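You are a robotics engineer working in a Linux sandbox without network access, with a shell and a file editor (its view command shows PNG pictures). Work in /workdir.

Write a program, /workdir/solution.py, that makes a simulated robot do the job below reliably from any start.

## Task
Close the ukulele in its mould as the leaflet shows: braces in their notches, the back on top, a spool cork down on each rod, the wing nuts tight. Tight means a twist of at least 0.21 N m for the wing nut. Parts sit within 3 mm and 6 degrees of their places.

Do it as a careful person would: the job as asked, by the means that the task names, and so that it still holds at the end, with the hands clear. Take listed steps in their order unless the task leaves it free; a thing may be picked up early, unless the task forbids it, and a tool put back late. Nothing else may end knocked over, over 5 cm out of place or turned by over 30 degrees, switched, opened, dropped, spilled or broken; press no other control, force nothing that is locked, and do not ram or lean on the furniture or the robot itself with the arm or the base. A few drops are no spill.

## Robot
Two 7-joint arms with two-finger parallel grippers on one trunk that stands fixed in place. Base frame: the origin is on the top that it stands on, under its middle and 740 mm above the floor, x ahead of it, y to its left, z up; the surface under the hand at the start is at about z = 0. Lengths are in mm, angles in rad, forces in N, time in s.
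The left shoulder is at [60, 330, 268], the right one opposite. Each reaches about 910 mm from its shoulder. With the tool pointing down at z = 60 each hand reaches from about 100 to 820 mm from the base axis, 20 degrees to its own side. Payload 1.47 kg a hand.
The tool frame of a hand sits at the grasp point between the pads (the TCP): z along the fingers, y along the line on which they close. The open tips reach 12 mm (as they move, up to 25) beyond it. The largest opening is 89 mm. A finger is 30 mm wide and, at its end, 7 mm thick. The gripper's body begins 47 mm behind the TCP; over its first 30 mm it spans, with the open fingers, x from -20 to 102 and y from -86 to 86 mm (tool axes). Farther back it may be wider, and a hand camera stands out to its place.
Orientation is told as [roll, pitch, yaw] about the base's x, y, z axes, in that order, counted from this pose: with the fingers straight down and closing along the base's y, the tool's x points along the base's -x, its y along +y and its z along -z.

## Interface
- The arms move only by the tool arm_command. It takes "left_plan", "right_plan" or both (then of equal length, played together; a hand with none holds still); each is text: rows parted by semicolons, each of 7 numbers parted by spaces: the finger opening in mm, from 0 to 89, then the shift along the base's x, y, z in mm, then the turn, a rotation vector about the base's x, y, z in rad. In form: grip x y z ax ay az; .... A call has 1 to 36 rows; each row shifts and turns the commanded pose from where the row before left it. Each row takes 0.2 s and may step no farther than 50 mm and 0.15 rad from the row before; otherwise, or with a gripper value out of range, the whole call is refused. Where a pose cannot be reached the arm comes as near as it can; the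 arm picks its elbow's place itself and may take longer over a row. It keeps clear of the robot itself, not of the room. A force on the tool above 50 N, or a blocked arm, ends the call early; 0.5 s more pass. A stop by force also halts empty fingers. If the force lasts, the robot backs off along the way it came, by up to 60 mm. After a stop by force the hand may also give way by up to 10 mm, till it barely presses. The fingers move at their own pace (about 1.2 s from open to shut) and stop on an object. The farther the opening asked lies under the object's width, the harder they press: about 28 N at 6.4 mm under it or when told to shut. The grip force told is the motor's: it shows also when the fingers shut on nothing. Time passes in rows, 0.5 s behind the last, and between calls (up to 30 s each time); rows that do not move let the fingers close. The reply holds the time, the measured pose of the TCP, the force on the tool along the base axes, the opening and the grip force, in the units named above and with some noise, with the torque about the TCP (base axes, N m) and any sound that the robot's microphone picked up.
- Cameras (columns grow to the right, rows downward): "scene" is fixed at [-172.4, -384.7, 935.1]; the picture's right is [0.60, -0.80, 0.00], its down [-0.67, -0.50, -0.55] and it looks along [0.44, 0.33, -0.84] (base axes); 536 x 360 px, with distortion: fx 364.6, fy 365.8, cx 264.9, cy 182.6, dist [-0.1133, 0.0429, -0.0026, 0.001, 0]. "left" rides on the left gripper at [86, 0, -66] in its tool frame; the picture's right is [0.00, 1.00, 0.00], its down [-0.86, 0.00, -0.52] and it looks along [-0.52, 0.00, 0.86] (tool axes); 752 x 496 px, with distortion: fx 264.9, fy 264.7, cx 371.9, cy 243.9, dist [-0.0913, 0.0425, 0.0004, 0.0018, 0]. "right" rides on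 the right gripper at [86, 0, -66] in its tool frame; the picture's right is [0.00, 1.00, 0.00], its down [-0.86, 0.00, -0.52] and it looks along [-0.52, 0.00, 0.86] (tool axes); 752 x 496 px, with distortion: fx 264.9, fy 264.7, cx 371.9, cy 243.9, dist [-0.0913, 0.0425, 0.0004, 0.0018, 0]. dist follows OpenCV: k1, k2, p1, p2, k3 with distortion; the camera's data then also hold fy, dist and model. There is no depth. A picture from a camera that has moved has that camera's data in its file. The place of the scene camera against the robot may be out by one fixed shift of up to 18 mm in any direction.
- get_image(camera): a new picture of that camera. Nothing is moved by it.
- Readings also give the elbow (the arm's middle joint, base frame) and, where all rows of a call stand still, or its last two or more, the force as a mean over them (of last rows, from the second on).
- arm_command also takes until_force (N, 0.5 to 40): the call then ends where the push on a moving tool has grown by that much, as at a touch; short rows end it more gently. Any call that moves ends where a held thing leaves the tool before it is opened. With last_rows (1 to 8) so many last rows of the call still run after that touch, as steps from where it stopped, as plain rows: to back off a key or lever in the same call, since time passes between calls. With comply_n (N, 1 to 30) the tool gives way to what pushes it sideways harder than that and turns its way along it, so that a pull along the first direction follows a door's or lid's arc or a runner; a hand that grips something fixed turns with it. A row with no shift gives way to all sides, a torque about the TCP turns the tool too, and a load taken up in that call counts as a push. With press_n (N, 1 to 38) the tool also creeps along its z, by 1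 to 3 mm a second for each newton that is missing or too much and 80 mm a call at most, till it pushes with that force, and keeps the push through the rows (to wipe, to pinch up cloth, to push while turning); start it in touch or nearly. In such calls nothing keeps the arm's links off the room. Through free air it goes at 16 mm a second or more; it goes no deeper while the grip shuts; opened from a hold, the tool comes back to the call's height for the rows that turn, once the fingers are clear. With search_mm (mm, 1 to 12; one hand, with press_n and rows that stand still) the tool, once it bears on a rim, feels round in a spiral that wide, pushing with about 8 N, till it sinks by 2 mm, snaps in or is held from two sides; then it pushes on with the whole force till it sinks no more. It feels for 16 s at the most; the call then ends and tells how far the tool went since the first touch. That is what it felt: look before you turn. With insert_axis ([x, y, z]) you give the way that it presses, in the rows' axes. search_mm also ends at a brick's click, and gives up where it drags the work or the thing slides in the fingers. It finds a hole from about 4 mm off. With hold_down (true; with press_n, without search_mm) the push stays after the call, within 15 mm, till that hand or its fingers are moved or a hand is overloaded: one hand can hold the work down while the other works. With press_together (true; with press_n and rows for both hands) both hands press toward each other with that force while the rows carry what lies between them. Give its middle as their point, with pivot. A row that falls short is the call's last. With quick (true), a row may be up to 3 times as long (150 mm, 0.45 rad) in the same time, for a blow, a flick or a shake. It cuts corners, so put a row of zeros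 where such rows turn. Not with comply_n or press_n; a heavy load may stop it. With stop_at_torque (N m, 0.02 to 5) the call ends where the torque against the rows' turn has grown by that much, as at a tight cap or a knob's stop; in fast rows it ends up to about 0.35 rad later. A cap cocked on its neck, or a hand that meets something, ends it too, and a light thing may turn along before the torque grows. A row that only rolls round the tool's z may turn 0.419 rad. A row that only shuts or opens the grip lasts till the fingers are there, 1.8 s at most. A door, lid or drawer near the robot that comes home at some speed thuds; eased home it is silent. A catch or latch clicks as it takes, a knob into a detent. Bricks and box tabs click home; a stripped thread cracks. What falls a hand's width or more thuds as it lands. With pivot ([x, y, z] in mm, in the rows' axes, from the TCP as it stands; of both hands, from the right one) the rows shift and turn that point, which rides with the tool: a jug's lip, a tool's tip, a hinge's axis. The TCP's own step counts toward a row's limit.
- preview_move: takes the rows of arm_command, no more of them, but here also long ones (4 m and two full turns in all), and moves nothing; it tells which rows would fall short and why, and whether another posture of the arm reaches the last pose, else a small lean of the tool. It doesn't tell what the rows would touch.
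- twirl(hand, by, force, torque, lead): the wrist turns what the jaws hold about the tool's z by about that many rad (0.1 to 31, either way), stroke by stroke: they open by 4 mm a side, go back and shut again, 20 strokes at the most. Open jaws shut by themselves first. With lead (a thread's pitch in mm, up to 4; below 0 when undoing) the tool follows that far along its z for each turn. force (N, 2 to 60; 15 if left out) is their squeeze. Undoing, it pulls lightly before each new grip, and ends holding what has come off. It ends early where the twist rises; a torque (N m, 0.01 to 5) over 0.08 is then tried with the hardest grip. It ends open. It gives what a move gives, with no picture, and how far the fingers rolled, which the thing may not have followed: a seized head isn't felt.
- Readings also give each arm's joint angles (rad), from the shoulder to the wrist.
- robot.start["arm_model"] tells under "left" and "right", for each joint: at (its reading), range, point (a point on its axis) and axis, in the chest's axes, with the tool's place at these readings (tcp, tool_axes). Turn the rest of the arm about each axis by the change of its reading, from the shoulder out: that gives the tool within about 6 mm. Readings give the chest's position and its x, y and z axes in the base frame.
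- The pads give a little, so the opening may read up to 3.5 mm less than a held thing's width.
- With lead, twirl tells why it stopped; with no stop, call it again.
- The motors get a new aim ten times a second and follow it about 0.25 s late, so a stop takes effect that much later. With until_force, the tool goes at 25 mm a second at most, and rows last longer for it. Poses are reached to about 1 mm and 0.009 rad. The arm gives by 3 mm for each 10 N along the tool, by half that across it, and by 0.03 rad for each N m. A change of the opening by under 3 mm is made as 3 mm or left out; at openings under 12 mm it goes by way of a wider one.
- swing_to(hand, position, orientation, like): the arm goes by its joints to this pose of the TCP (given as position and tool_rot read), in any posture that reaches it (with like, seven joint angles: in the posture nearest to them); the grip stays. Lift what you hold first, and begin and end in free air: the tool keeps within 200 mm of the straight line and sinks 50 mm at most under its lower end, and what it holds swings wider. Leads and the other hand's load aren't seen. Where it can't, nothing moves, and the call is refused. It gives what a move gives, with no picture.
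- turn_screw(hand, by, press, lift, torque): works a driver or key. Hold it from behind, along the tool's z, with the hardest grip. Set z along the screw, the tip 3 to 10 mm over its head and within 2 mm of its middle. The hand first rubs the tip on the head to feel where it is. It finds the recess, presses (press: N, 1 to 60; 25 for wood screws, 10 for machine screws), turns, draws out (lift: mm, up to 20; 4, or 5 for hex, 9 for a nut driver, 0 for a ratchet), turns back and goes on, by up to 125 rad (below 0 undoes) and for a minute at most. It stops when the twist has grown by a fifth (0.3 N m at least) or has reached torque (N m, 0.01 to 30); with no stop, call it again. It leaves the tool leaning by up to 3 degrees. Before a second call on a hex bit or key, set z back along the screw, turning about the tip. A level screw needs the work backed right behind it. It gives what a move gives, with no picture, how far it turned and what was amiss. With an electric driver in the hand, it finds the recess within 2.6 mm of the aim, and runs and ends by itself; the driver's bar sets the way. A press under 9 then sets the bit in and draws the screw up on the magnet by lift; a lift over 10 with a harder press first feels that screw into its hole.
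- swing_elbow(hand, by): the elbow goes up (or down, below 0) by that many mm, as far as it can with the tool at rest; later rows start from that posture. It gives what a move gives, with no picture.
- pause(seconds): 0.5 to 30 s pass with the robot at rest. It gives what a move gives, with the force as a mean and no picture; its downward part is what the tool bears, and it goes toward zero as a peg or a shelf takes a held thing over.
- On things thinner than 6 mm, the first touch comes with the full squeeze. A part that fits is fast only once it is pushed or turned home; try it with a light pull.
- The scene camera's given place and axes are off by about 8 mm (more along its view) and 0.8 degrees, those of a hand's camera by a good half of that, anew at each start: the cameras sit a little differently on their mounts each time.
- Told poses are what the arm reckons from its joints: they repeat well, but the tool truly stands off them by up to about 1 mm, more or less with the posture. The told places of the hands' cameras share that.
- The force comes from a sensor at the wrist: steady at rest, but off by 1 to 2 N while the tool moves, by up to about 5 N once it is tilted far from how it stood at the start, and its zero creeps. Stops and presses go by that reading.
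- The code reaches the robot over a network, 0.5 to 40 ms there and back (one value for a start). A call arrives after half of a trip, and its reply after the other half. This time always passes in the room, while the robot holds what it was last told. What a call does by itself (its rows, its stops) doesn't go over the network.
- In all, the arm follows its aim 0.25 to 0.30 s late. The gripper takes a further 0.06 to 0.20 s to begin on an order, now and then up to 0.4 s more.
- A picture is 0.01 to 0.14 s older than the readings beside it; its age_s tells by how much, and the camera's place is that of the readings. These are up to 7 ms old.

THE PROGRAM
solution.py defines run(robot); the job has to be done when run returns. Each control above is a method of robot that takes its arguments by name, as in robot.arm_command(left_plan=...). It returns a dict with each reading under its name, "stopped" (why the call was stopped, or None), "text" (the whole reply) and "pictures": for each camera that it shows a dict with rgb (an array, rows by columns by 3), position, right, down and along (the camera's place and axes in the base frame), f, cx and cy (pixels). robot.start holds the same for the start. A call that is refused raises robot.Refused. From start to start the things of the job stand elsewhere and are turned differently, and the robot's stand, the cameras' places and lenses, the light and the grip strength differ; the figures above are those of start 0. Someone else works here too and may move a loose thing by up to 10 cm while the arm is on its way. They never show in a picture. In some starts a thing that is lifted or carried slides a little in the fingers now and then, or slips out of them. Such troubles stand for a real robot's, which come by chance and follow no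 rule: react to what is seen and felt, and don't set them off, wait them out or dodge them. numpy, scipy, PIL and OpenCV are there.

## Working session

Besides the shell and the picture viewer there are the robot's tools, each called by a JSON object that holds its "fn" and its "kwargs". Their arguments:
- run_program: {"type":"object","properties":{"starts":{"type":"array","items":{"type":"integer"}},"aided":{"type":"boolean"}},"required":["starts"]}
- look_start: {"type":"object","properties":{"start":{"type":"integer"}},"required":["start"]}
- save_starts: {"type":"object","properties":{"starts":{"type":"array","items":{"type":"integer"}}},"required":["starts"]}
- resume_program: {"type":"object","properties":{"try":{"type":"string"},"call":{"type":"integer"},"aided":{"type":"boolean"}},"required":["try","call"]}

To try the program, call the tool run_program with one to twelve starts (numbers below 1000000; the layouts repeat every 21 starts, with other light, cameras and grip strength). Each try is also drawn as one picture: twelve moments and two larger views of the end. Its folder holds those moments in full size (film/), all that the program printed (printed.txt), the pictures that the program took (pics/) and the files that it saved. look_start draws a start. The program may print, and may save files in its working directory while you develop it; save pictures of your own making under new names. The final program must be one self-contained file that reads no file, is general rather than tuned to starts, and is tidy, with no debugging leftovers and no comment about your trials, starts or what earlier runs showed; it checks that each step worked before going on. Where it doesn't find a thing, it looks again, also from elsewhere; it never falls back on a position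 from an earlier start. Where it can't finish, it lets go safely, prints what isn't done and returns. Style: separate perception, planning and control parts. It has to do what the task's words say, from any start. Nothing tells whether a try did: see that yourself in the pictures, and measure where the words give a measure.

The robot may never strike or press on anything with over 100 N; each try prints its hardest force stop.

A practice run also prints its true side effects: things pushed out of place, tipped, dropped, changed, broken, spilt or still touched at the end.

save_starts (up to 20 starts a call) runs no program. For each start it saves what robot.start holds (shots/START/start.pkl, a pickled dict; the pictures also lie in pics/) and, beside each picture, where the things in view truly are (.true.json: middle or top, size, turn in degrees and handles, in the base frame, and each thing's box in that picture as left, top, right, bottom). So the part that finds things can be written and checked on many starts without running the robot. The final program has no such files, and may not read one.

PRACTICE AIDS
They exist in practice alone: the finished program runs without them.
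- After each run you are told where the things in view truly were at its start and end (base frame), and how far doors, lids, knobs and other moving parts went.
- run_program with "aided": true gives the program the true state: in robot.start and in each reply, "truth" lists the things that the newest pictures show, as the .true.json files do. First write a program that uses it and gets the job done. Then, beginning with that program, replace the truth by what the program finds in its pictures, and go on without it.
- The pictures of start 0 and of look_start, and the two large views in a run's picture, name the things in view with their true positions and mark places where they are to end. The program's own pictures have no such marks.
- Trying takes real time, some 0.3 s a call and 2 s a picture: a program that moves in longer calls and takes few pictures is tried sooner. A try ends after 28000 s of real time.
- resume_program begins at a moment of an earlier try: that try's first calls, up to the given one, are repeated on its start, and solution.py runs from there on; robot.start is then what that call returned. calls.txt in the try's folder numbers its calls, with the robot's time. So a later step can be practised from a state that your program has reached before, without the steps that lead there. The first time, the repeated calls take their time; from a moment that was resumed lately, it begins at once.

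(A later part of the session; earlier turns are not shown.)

```bash
cd /workdir; cat src/66_moves.py src/70_hand.py
```

```text
# ======================================================================================
# Planning: moves of parts
# ======================================================================================

@dataclass(eq=False)
class Reach:
    """A pose of an arm's tool, the shift from there to where it comes in, and its posture at that point."""
    arm: Arm
    pose: np.ndarray
    approach: np.ndarray
    joints: np.ndarray
    cost: float


@dataclass(eq=False)
class Delivery:
    """Where a held part goes: into a seat, down on the bench as the part `laid`, or to the other hand's move."""
    reach: Reach
    cost: float
    seat: Seat = None
    laid: Part = None
    passed: 'Move' = None


@dataclass(eq=False)
class Move:
    """Taking a part and delivering it."""
    part: Part
    grasp: Grasp
    reach: Reach
    delivery: Delivery
    cost: float


def cheapest(options, work_out, patience, most=200):
    """Works out options, each with its least cost, from the cheapest on, till some have worked."""
    found = []
    for least, option in sorted(options, key=lambda option: option[0])[:most]:
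        if not np.isfinite(least) or len(found) >= patience or any(least > result.cost for result in found):
            break
        result = work_out(least, option)
        if result is not None:
            found.append(result)
    return min(found, key=lambda result: result.cost, default=None)


class Planner:
    """Chooses the hand, the grasp and the postures that bring a part toward one of the open seats."""

    RELAY_COST = 3.0

    def __init__(self, movers, mould, floor, seats, on_mat, shunned):
        self.movers, self.mould, self.floor, self.seats, self.shunned = movers, mould, floor, seats, shunned
        self.space = movers[0].space
        self.fixed = np.unique(np.vstack([mover.others for mover in movers]), axis=0)
        self.depots = self.open_spots(on_mat)
        for name in ('into_seat', 'onto_bench', 'to_other_hand', 'from_depot'):
            setattr(self, name, functools.cache(getattr(self, name)))

    def open_spots(self, on_mat):
        """Frames on the mat, well apart, with much room round them, and a cost for each."""
        spots = around(place(self.mould), 450, 10).at(0).reshape(-1, 3)
        spots = spots[on_mat(spots) & (spots[:, 0] > 60)]
        room, high_room = self.space.clearance(spots + Z), self.space.clearance(spots + 60 * Z)
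        from_robot = np.min([norm(spots[:, :2] - foot[:2]) - radius for foot, radius in
                             [(CAMERA_POST[0], 130)] + [(mover.arm.points[0], 260) for mover in self.movers]], 0)
        costs = (np.maximum(55 - room, 0) / 25 + np.maximum(120 - high_room, 0) / 60 + np.maximum(-from_robot, 0) / 40
                 + norm(spots - place(self.mould)) / 1000)
        kept = []
        for i in np.argsort(np.where(room > 32, costs, np.inf))[:1500]:
            if room[i] > 32 and len(kept) < 24 and all(norm(spots[i] - spots[j]) > 40 for j in kept):
                kept.append(i)
        return [(costs[i], pose(spots[i]) @ turn(Z, yaw)) for i in kept for yaw in np.radians(range(0, 360, 30))]

    def tightness(self, poses, opening, blades=True):
        """A cost for little room round the tool at each pose; infinite where there is none."""
        balls, gap = tool_balls(opening), self.movers[0].tool_gap
        body = balls[balls[:, 3] > BLADE]
        middles = body[:, :3] @ transposed(poses[:, :3, :3]) + poses[:, None, :3, 3]
        body = np.minimum(gap(poses, body), ball_gaps(middles, body[:, 3], self.fixed[:, :3], self.fixed[:, 3]) - 6)
        tips = gap(poses, balls[balls[:, 3] <= BLADE]) if blades else 5
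        cost = np.interp(body, (-2, 6, 25), (5, 1.5, 0)) + np.interp(tips, (0.3, 1.5, 4), (2, 0.7, 0))
        return np.where((body > -2) & (tips > 0.3), cost, np.inf)

    def reach(self, mover, T, balls, cost, roll=0.0):
        """The best way for an arm to come straight down to a pose, or None."""
        hovers = np.array([90, 130, 180, 240, 300])
        gaps = np.minimum(mover.tool_gap(np.array([shift(z=z) @ T for z in hovers]), balls), 26)
        for hover in sorted({hovers[gaps.argmax()], hovers[0]}, reverse=True):
            path = [shift(z=z) @ T for z in np.linspace(hover, 0, 2 + hover // 60)]
            postures, costs = mover.postures(path, balls[:len(OPEN_TOOL)], roll)
            if len(costs):
                costs = costs + 0.05 * mover.travel(mover.joints, postures) + (26 - gaps[hovers == hover][0]) / 10
                costs = costs + sum(2 for tried in self.shunned if tried.arm is mover.arm and is_like(tried.pose, T, 25, 0.25))
                return Reach(mover.arm, T, hover * Z, postures[costs.argmin()], cost + costs.min())
        return None

    def into_seat(self, mover, kind, grasp):
        """The best seat for a part in that grasp. Over a nut's seat the tool needs room to turn."""
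        rolls = np.linspace(0, NUT_ROLL, 9) if kind is NUT else np.zeros(1)
        options = []
        for seat in self.seats:
            for yaw in seat.yaws if seat.kind is kind else ():
                T = self.mould @ seat.pose @ turn(Z, yaw) @ grasp.tool
                poses = np.array([shift(z=-12 * (kind is NUT)) @ T @ turn(Z, roll) for roll in rolls])
                cost = self.tightness(poses, max(grasp.opening, 42 * (kind is NUT)), blades=kind is not NUT).max()
                options.append((cost + np.maximum(norm(place(T) - mover.arm.points[0]) - 450, 0) / 300, (seat, T)))

        def work_out(cost, option):
            reach = self.reach(mover, option[1], laden_balls(kind, grasp, grasp.width), cost, rolls[-1])
            return reach and Delivery(reach, reach.cost, seat=option[0])

        return cheapest(options, work_out, 8)

    def from_depot(self, kind, rest, index, relays):
        return self.move(Part(kind, self.depots[index][1] @ kind.rests[rest], rest), relays, patience=2)

    def onto_bench(self, mover, kind, rest, grasp, relays):
        """The best open spot to put a part down on, from which it can go on with so many more relays."""
        touching = kind.rests[rest]
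        if grasp.use == 'stand':
            rest, rim = 0, kind.shape.solids[0][:, 1].max()
            touching = shift(0, -rim) @ turn(X, math.pi / 2 - STAND_UP) @ shift(0, rim) @ kind.rests[0]
        outline = part_balls(Part(kind, kind.rests[rest]))[:, :3] * (1, 1, 0)
        costs, frames = (np.array(column) for column in zip(*self.depots))
        room = self.space.clearance(outline @ transposed(frames[:, :3, :3]) + frames[:, None, :3, 3]).min(1)
        poses = frames @ touching @ grasp.tool
        wrist = norm((poses[:, :3, 3] - 200 * poses[:, :3, 2] - mover.arm.points[0])[:, :2])
        costs = (costs + np.where(room > 15, np.maximum(35 - room, 0) / 20, np.inf) + abs(wrist - 380) / 250
                 + self.tightness(poses, grasp.opening))

        def work_out(cost, index):
            reach = self.reach(mover, poses[index], laden_balls(kind, grasp, grasp.width), cost)
            onward = reach and self.from_depot(kind, rest, index, relays)
            return onward and Delivery(reach, reach.cost / 2 + onward.cost + self.RELAY_COST, laid=onward.part)

        return cheapest(zip(costs, range(len(costs))), work_out, 3, 60)

    def to_other_hand(self, mover, kind, grasp):
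        """Where both hands can meet, each leaning away from the other, to pass a brace on."""
        other = self.movers[mover is self.movers[0]]
        balls, options = laden_balls(kind, grasp, grasp.width), []
        for spot, yaw, taken in itertools.product(corners((220, 300, 380), range(-160, 161, 80), (140, 210, 290)),
                                                  (0, math.pi), receiving_grasps(kind, grasp)):
            for roll in np.radians((45, 135, 225, 315)):
                T = pose(spot) @ turn(Z, yaw) @ turn(X, roll)
                ways = [(T @ g.tool)[:3, 2] * (1, np.sign(m.arm.points[0, 1]), 1) for g, m in ((grasp, mover), (taken, other))]
                if np.max(ways, 0)[1:].max() < 0:
                    cost = spot[2] / 200 + abs(spot[1]) / 200 + np.maximum(60 - self.space.clearance(spot * (1, 1, 0)), 0) / 60
                    options.append((cost, (T, taken)))

        def work_out(cost, option):
            T, taken = option
            if min(mover.tool_gap(T @ grasp.tool, balls), mover.tool_gap(T @ taken.tool, OPEN_TOOL)) < 30:
                return None
            postures, costs = mover.postures([T @ grasp.tool], balls, margin=25)
            if not len(costs):
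                return None
            offer = Reach(mover.arm, T @ grasp.tool, np.zeros(3), postures[0], cost + costs[0])
            beside = Mover(other.arm, other.joints, self.space, mover.arm.all_balls(offer.joints, tool_balls(grasp.width)))
            postures, costs = beside.postures([T @ taken.tool @ shift(z=-z) for z in (80, 40, 0)],
                                              tool_balls(taken.opening), margin=4)
            onward = len(costs) and self.onto_bench(other, kind, 0, taken, 0)
            if not onward:
                return None
            reach = Reach(other.arm, T @ taken.tool, -80 * (T @ taken.tool)[:3, 2], postures[0], costs[0])
            passed = Move(Part(kind, T), taken, reach, onward, reach.cost + onward.cost)
            return Delivery(offer, offer.cost + passed.cost, passed=passed)

        return cheapest(options, work_out, 3)

    def deliver(self, mover, part, grasp, relays):
        """The best delivery for a part in a grasp; with relays it is put down so many times on its way."""
        if not relays:
            return self.into_seat(mover, part.kind, grasp)
        if relays == 1 and grasp.use == 'pass':
            return self.to_other_hand(mover, part.kind, grasp)
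        return self.onto_bench(mover, part.kind, part.rest, grasp, relays - 1)

    def move(self, part, relays, patience=5):
        """The best move for a part, with so many relays, or None."""
        uses = ({'seat'} if not relays else {'stand', 'pass'} if relays == 1 and part.rest else {'seat', 'carry', 'pass'})
        grasps = [grasp for grasp in grasps_of(part.kind, part.rest) if grasp.use in uses]
        if relays and part.kind in BRACES:
            grasps += cramped_grasps(part, self.floor)
        yaws = np.radians(range(0, 360, 15)) if part.kind is SPOOL and not part.rest else [0]
        options = []
        for (opening, cramped), group in itertools.groupby(sorted(grasps, key=lambda g: (g.opening, g.cramped)),
                                                           key=lambda g: (g.opening, g.cramped)):
            group = list(itertools.product(group, yaws))
            poses = np.array([part.pose @ turn(Z, yaw) @ grasp.tool for grasp, yaw in group])
            costs = self.tightness(shift(z=8 * cramped) @ poses, opening, blades=not cramped)
            options += [(grasp.cost + cost, (mover, grasp, T))
                        for (grasp, _), T, cost in zip(group, poses, costs) for mover in self.movers
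                        if norm(place(T) - 200 * T[:3, 2] - mover.arm.points[0]) < 760]

        def work_out(cost, option):
            mover, grasp, T = option
            reach = self.reach(mover, T, laden_balls(part.kind, grasp, grasp.opening), cost)
            delivery = reach and self.deliver(mover, part, grasp, relays)
            return delivery and Move(part, grasp, reach, delivery, reach.cost + delivery.cost)

        return cheapest(options, work_out, 2 if relays else patience)

    def best_move(self, parts):
        """The cheapest move for any of the parts, or None. More relays are tried only if that is dear."""
        best = None
        for relays in range(3):
            for part in parts:
                if best is None or best.cost > 2.5 + (self.RELAY_COST + 2) * relays:
                    move = self.move(part, relays)
                    if move is not None and (best is None or move.cost < best.cost):
                        best = move
        return best


# ======================================================================================
# Control: one hand
# ======================================================================================

class Trouble(Exception):
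    """A step went otherwise than planned."""


class Hand:
    """One arm with its gripper and its camera. A held part has its pose in the tool frame."""

    def __init__(self, robot, name, readings):
        self.robot, self.name, self.readings = robot, name, readings
        chest = pose(readings['chest position'], np.array(readings['chest axes']).T)
        self.arm = Arm(readings['arm_model'][name], chest, mirrored=name == 'left')
        self.camera = Camera(inverse(self.told_pose) @ told_pose(readings['pictures'][name]))
        self.grip = FULLY_OPEN
        self.held = self.grasp = None

    def reading(self, name):
        return np.array(self.readings[f'{self.name}_{name}'])

    @property
    def told_pose(self):
        roll, pitch, yaw = self.reading('tool_rot')
        return tool_pose(self.reading('position'), yaw, pitch, roll)

    @property
    def pose(self):
        return self.camera.frame @ self.told_pose

    @property
    def joints(self):
        return self.reading('joint angles')

    @property
    def opening(self):
        return float(self.reading('opening'))

    @property
    def tool_balls(self):
        return np.vstack([tool_balls(self.opening)] + ([part_balls(self.held)] if self.held else []))

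    @property
    def balls(self):
        return self.arm.all_balls(self.joints, self.tool_balls)

    def call(self, control, **arguments):
        """Runs one of the robot's controls; gives why it was stopped, or None."""
        try:
            self.readings.update(getattr(self.robot, control)(**arguments))
        except self.robot.Refused as refusal:
            raise Trouble(f'{control} was refused: {refusal}') from refusal
        return self.readings['stopped']

    def play(self, rows, **options):
        plan = '; '.join(' '.join(f'{value:.5f}' for value in (self.grip, *row)) for row in rows)
        return self.call('arm_command', **{self.name + '_plan': plan}, **options)

        if opening != self.grip:
            self.grip = opening
            self.play(np.zeros((1, 6)))

    def glide(self, *targets, step=30.0, **options):
        """Moves along straight lines, so many mm a row; gives why it was stopped, or None."""
        rows = []
        for start, target in zip((self.pose,) + targets, targets):
            offset, rotation = difference(start, target)
            count = min(36 // len(targets), 1 + int(max(norm(offset) / step, norm(rotation) / 0.12)))
            rows += [np.r_[offset, rotation] / count] * count
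        return self.play(rows, **options)

    def move_to(self, target, step=30.0):
        """Glides to a pose that has to be reached."""
        stopped = self.glide(target, step=step)
        if stopped or not is_like(self.pose, target, 4, 0.05):
            raise Trouble(f'the {self.name} hand fell short: {stopped}')

    def rise(self, height, step=30.0):
        self.move_to(shift(z=height) @ self.pose, step)

    def feel_down(self, *targets, step, force):
        """Lowers the tool until it touches; gives how far above the last target it came to rest."""
        self.glide(*targets, step=step, until_force=force)
        return place(self.pose)[2] - place(targets[-1])[2]

    def mean(self, name, count=1):
        """A reading at rest, as the mean of several."""
        values = []
        for _ in range(count):
            self.play(np.zeros((2, 6)))
            values.append(self.reading(name))
        return np.mean(values, 0)

    def swing(self, joints):
        T = self.arm.forward(joints)
        angles = Rotation.from_matrix((T @ POINTING_DOWN)[:3, :3]).as_euler('xyz')
        stopped = self.call('swing_to', hand=self.name, position=place(T).tolist(), orientation=angles.tolist(),
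                            like=joints.tolist())
        if stopped:
            raise Trouble(f'the {self.name} arm was stopped: {stopped}')

    def picture(self, other_balls):
        data = self.robot.get_image(camera=self.name)['pictures'][self.name]
        own_balls = self.balls[:len(ARM_BALLS)][self.arm.ball_links < 5]
        return Picture(data, self.camera, self.opening, np.vstack([CAMERA_POST, own_balls, other_balls]))
```

```bash
cd /workdir; cat src/75_rig.py src/77_handling.py
```

```text
# ======================================================================================
# Control: both arms, and looking around
# ======================================================================================

class Rig:
    """Moves the two arms over the bench and keeps what their cameras have found."""

    def __init__(self, robot):
        readings = dict(robot.start)
        self.hands = [Hand(robot, name, readings) for name in ('right', 'left')]
        self.rng = np.random.default_rng(0)
        self.start_balls = np.vstack([hand.balls for hand in self.hands])
        self.bench = self.blank_bench()
        self.mould = None
        self.parts = []
        self.lost = []
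        self.surveys = 0
        self.space = None
        self.update_space()

    def blank_bench(self):
        return Bench([hand.arm.points[0] for hand in self.hands], self.start_balls)

    def update_space(self):
        self.space = Space(self.bench.grid, self.bench.heights(self.mould, self.parts))

    def other(self, hand):
        return self.hands[hand is self.hands[0]]

    def hand_of(self, reach):
        return self.hands[reach.arm is self.hands[1].arm]

    def mover(self, hand):
        return Mover(hand.arm, hand.joints, self.space, self.other(hand).balls)

    def lone_mover(self, hand):
        """A mover that counts on the other arm to make way."""
        return Mover(hand.arm, hand.joints, self.space, self.other(hand).balls[:len(ARM_BALLS)][:FIXED_BALLS])

    def swing(self, hand, joints):
        """Swings an arm along a free route; tells whether there was one."""
        for attempt in range(3):
            route = self.mover(hand).route(hand.joints, joints, hand.tool_balls, self.rng, direct=not attempt)
            if route is None:
                return False
            try:
                for q in route:
                    hand.swing(q)
                return True
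            except Trouble:
                if hand.readings['stopped']:
                    raise
        return False

    def make_way(self, hand, balls, wanted):
        """Draws an arm in, so that it keeps the wanted gap to some balls if it can."""
        def gap(q):
            own = hand.arm.all_balls(q, hand.tool_balls)[FIXED_BALLS:]
            return min(wanted, ball_gaps(own[:, :3], own[:, 3], balls[:, :3], balls[:, 3]))

        present = gap(hand.joints)
        if present >= wanted:
            return
        mover = self.mover(hand)
        options = [q for q in waiting_postures(mover) if mover.gap(q, hand.tool_balls) > 35 and gap(q) > present + 5]
        options.sort(key=lambda q: abs(q[0]) / 2 + mover.travel(hand.joints, q) / 4 - gap(q) / 20)
        for q in options[:4]:
            if self.swing(hand, q):
                return

    def go(self, hand, joints, approach=np.zeros(3)):
        """Brings an arm into a posture; the other arm makes way for it and for its approach from there."""
        balls = hand.arm.all_balls(joints, hand.tool_balls)[FIXED_BALLS:]
        needed = [balls, balls - (*approach, 0)]
        self.make_way(self.other(hand), np.vstack(needed), 70)
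        if self.swing(hand, joints):
            return
        on_the_way = [hand.arm.all_balls(q, hand.tool_balls) for q in np.linspace(hand.joints, joints, 6)]
        self.make_way(self.other(hand), np.vstack(needed + on_the_way), 200)
        if not self.swing(hand, joints):
            raise Trouble(f'no way for the {hand.name} arm')

    def back_out(self, hand):
        """Lifts a hand that is down among the things."""
        mover = self.mover(hand)
        for height in range(0, 200, 15):
            if mover.tool_gap(shift(z=height) @ hand.pose, hand.tool_balls) > 25 and place(hand.pose)[2] + height > 100:
                break
        if height:
            hand.glide(shift(z=height) @ hand.pose, step=10, until_force=15)

    def look(self, hand):
        return hand.picture(self.other(hand).balls)

    def view(self, hands, target, eye, yaw):
        """Pictures a target from about the given eye, with the first hand that suits; None if none can."""
        best = None
        for rank, hand in enumerate(hands):
            mover, balls = self.lone_mover(hand), hand.tool_balls
            for cost, T in sorted(views_of(target, eye, yaw), key=lambda view: view[0]):
                if best and best[0] < cost + rank + 0.5:
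                    break
                if mover.tool_gap(T, balls) > 30:
                    postures, costs = mover.postures([T], balls, margin=25)
                    costs = costs + cost + rank + 0.15 * mover.travel(hand.joints, postures)
                    if len(costs) and (not best or costs.min() < best[0]):
                        best = costs.min(), hand, postures[costs.argmin()]
        if not best:
            return None
        _, hand, joints = best
        try:
            self.go(hand, joints)
        except Trouble:
            return None
        return self.look(hand)

    def chart(self, picture, pictures):
        if picture is not None:
            pictures.append(picture)
            self.bench.carve(picture)
            self.update_space()

    def find_the_mould(self):
        """First pictures from high up, along the bench until one shows the mould."""
        pictures = []
        for hand in self.hands:
            hand.rise(max(0, TALLEST + 70 - place(hand.pose)[2]))
        for turn_of, y in enumerate((-130, 150, -400, 450, 100, 650)):
            hand = self.hands[turn_of % 2]
            picture = self.view([hand], (300, y, 0), (300, y, 450), 0)
            if picture is not None and not hand.camera.mat_colour.any():
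                learn_mat_colour(hand.camera, [picture])
            self.chart(picture, pictures)
            self.mould = find_mould(pictures[-2:]) if turn_of else None
            if self.mould is not None:
                return pictures
        raise Trouble('the mould is not to be seen')

    def nearer_first(self, target):
        return self.hands[::1 if target[1] < 40 else -1]

    def survey(self):
        """Pictures of the bench all round the mould."""
        pictures = []
        for target, eye, yaw in survey_plan(self.mould, self.surveys):
            self.chart(self.view(self.nearer_first(target), target, eye, yaw), pictures)
        self.surveys += 1
        return pictures

    def calibrate(self, pictures):
        """Looks at the mould from all sides to learn how each camera sits, then draws the map anew."""
        reckoned = {}
        for hand in self.hands[::-1]:
            for yaw in np.radians((90, 0, -90, 180)):
                self.chart(self.view([hand], place(self.mould), place(self.mould) + (-30, 0, 300), yaw), pictures)
            own = [picture for picture in pictures if picture.camera is hand.camera]
            learn_mat_colour(hand.camera, own)
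            reckoned[hand] = calibrate(hand.camera, own, self.mould)
        self.mould = reckoned[min(self.hands, key=lambda hand: norm(hand.arm.points[0] - place(self.mould)))]
        for hand in self.hands:
            hand.camera.frame = shift(*place(self.mould) - place(reckoned[hand]))
        self.bench = self.blank_bench()
        for picture in pictures:
            self.bench.carve(picture)

    def on_mat(self, points):
        return within(self.bench.mat_outline()[:, :2], points[:, :2])

    @property
    def floor(self):
        return Floor([(part.points, 4) for part in self.parts if part.kind is BRACE_REST]
                     + [(carry(self.mould, BOARD), BOARD_TOP)])

    def take_stock(self, kind, pictures, grid):
        """Adds the parts of a kind that the pictures show on the mat and that are still missing."""
        mat = self.bench.mask(self.bench.mat_outline())

        def allowed(point):
            off_board = (abs(carry(inverse(self.mould), point)[:2]) > BOARD[-1, :2] - 2).any()
            return off_board and mat[self.bench.grid.cell(point)]

        before = len(self.parts)
        for part in find_parts(kind, pictures, grid, self.floor, allowed):
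            known = [other for other in self.parts if other.kind is part.kind]
            if len(known) < part.kind.count and not any(overlaps(other, part) for other in self.parts):
                self.parts.append(part)
                self.bench.take_out(part, pictures)
        self.update_space()
        return len(self.parts) > before

    def add(self, part):
        self.parts.append(part)
        self.update_space()

    def remove(self, part):
        self.parts.remove(part)
        self.update_space()

    def sight(self, part, pictures):
        """Moves a known part to where new pictures show it."""
        pictures = [picture for picture in pictures if shows_enough(picture, part)]
        if not pictures:
            return
        seen = refine(replace(part), pictures, self.floor)
        if seen.belief > 0.35:
            part.pose, part.belief = seen.pose, seen.belief
            return
        self.remove(part)
        self.lost.append((part.kind, place(part.spot)))
        raise Trouble(f'the {part.kind.name} is not where it was')

    def look_for(self, kind, near=None):
        """Looks for a missing part: round where it was last, if that is known, else all over the bench."""
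        if near is None:
            if not self.take_stock(kind, self.survey(), self.work_area):
                raise Trouble(f'no {kind.name} that can be taken is to be seen')
            return
        pictures = []
        for count, aside in enumerate(circle(60, 320, 5)[::2]):
            self.chart(self.view(self.nearer_first(near), near, near + aside, 1.5 * count), pictures)
            if count and pictures and self.take_stock(kind, pictures, around(near, 280, 2)):
                return

    @property
    def work_area(self):
        y = place(self.mould)[1]
        return Grid((-60, y - 520), (760, y + 480), 2)

    def explore(self):
        pictures = self.find_the_mould()
        pictures += self.survey()
        self.calibrate(pictures)
        for kind in (BRACE_REST, BRACES[0], BACK, SPOOL, NUT):
            self.take_stock(kind, pictures, self.work_area)


# ======================================================================================
# Control: taking parts and putting them down
# ======================================================================================

def close_on(hand, part, grasp):
    """Shuts the fingers on a part; they centre it and square it to the pads."""
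    planned = inverse(grasp.tool)
    x, _, z = place(inverse(hand.pose) @ part.pose) - place(planned)
    hand.set_grip(0)
    turns_in_the_grip = part.kind is NUT and part.rest and grasp.use == 'carry'
    if not (10 if turns_in_the_grip else max(grasp.width - 2.5, 1.5)) < hand.opening < grasp.width + 2:
        hand.set_grip(grasp.opening)
        raise Trouble(f'the fingers missed the {part.kind.name}')
    hand.held, hand.grasp = Part(part.kind, shift(x, 0, z) @ planned, part.rest), grasp


def let_go(hand):
    hand.set_grip(max(hand.grasp.opening, round(hand.opening + 9)))
    hand.held = None


def pick(rig, hand, move):
    """Takes a part, after making sure from above and from close by that it lies as planned."""
    part, grasp, reach = move.part, move.grasp, move.reach
    on_part, pictures = inverse(part.pose) @ reach.pose, []
    hand.set_grip(grasp.opening)
    rig.go(hand, reach.joints, reach.approach)
    for last in (False, True):
        pictures.append(rig.look(hand))
        rig.sight(part, pictures)
        target = part.pose @ on_part
        if not is_like(target, reach.pose, 4, 0.15):
            raise Trouble(f'the {part.kind.name} lies otherwise than planned')
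        if not last:
            hand.move_to(shift(z=42) @ target)
    short = hand.feel_down(shift(z=24) @ target, target, step=2.5 if grasp.cramped else 5, force=4)
    if short > 4:
        raise Trouble(f'something is in the way at the {part.kind.name}')
    if hand.readings['stopped']:
        hand.rise(0.3 + max(0, finger_reach(grasp.width) - finger_reach(grasp.opening)))
    close_on(hand, part, grasp)
    rig.remove(part)
    hand.move_to(shift(*reach.approach) @ hand.pose)
    rig.look(hand)


def tool_for(hand, goal, height):
    """The tool's pose that has the held part so far above its goal."""
    return shift(z=height) @ goal @ inverse(hand.held.pose)


def lay(rig, hand, delivery):
    """Puts the held part down on the bench."""
    reach = delivery.reach
    rig.go(hand, reach.joints, reach.approach)
    hand.move_to(shift(z=16) @ reach.pose)
    hand.feel_down(shift(z=-6) @ reach.pose, step=2, force=2.5)
    let_go(hand)
    rig.add(replace(delivery.laid))
    hand.move_to(shift(*reach.approach) @ reach.pose)


def pass_on(rig, hand, delivery):
    """Holds a part out to the other hand, which takes it."""
    move, other = delivery.passed, rig.other(hand)
    other.set_grip(move.grasp.opening)
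    rig.go(hand, delivery.reach.joints)
    rig.look(hand)
    hand.move_to(tool_for(hand, move.part.pose, 0))
    if not rig.swing(other, move.reach.joints):
        raise Trouble(f'no way for the {other.name} arm')
    offered = replace(hand.held, pose=hand.pose @ hand.held.pose, rest=move.part.rest)
    rig.look(other)
    target = offered.pose @ move.grasp.tool
    if other.glide(target @ shift(z=-30), target, step=5, until_force=5):
        raise Trouble('the hands are in the way of each other')
    close_on(other, offered, move.grasp)
    let_go(hand)
    hand.move_to(hand.pose @ shift(z=-80))


def come_over_seat(rig, hand, delivery):
    """Brings the held part just above where it enters its seat; gives the pose that it is to have."""
    reach, seat = delivery.reach, delivery.seat
    goal = reach.pose @ inverse(hand.grasp.tool)
    rig.go(hand, reach.joints, reach.approach)
    hand.move_to(tool_for(hand, goal, seat.entry + 45))
    rig.look(hand)
    hand.move_to(tool_for(hand, goal, seat.entry + 6))
    rig.look(hand)
    return goal


def insert(rig, hand, delivery):
    """Lowers the held part into its seat; where it meets an edge, it tries a little to each side."""
    seat, goal = delivery.seat, come_over_seat(rig, hand, delivery)
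    for aside in np.vstack([np.zeros(3), circle(0.8, count=6), circle(1.6, count=10)]):
        aim = shift(*aside) @ goal
        high = hand.feel_down(tool_for(hand, aim, seat.entry + 3), tool_for(hand, aim, -4), step=2.5, force=5) - 4
        if high < 2.5:
            break
        hand.move_to(tool_for(hand, aim, seat.entry + 4))
    else:
        raise Trouble(f'the {seat.kind.name} does not go into its place')
    let_go(hand)
    seat.part = Part(seat.kind, goal)
    rig.add(seat.part)
    hand.move_to(shift(*delivery.reach.approach) @ delivery.reach.pose)
    rig.look(hand)


# ======================================================================================
# Control: the wing nuts
# ======================================================================================

THREAD_PITCH = 1.0
WINGS_CLEAR = 42  # the opening at which the fingers pass round the wings
TIGHT = 0.33  # N m, well over the least twist that counts


def screw_rows(angle, count):
    return [(0, 0, -THREAD_PITCH * angle / (2 * math.pi) / count, 0, 0, -angle / count)] * count


def thread_holds(hand):
    """Pulls lightly at a nut."""
    slack = hand.mean('mean force')[2]
    hand.play([(0, 0, 2.5, 0, 0, 0)] + [np.zeros(6)] * 3)
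    pull = slack - hand.reading('mean force')[2]
    hand.play([(0, 0, -2.5, 0, 0, 0)])
    return pull > 3


def start_nut(rig, hand, delivery):
    """Sets the held nut on its rod and turns it till the thread holds; gives its pose before that half turn."""
    goal = come_over_seat(rig, hand, delivery)
    for aside in np.vstack([np.zeros(3), circle(1.0, count=6)]):
        aim = shift(*aside) @ goal
        high = hand.feel_down(tool_for(hand, aim, 4), tool_for(hand, aim, -4), step=1.5, force=3) - 4
        if abs(high) < 3:
            hand.play([(0, 0, -0.8, 0, 0, 0)] + screw_rows(math.pi, 8))
            if thread_holds(hand):
                return shift(z=high) @ aim @ turn(Z, heading(hand.grasp.tool) - heading(BY_THE_HUB))
        hand.rise(6)
        hand.play(screw_rows(-math.pi, 8) if abs(high) < 3 else np.zeros((1, 6)))
    raise Trouble('the wing nut does not take on its thread')


def tighten(hand, room):
    """Turns a gripped nut on in small steps, by so many rad at most; tells whether it is tight."""
    twist_felt = 0.0
    while room > 0:
        angle = 0.12 if twist_felt < 0.1 else 0.05
        hand.play(screw_rows(angle, 1))
        room, twist_felt = room - angle, hand.reading('ft_torque')[2]
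        if twist_felt > TIGHT - 0.04 and (twist_felt + 2 * hand.mean('ft_torque', 2)[2]) / 3 > TIGHT:
            return True
    return False


def run_down(hand, nut):
    """Turns a started nut down by its hub, half a turn at a time, till it is tight."""
    start = nut @ BY_THE_HUB

    def turned():
        return NUT_ROLL / 2 - wrap(heading(hand.pose) - heading(start) + NUT_ROLL / 2)

    for stroke in range(17):
        hand.set_grip(WINGS_CLEAR)
        offset = place(start) - place(hand.pose) - (stroke + turned() / math.pi) * THREAD_PITCH / 2 * Z
        hand.play([np.r_[offset, math.pi * Z] / 8] * 8)
        hand.set_grip(0)
        if not 11 < hand.opening < 16:
            raise Trouble('the wing nut is not between the fingers')
        if hand.play(screw_rows(math.pi - turned(), 8), stop_at_torque=0.12) and tighten(hand, NUT_ROLL - turned()):
            return
    raise Trouble('the wing nut does not get tight')


def screw_on(rig, hand, delivery):
    seat, nut = delivery.seat, start_nut(rig, hand, delivery)
    hand.held = None
    run_down(hand, nut)
    seat.part = Part(NUT, hand.pose @ inverse(BY_THE_HUB))
    rig.add(seat.part)
    hand.set_grip(WINGS_CLEAR)
    hand.move_to(shift(*delivery.reach.approach) @ hand.pose)
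    rig.look(hand)
```

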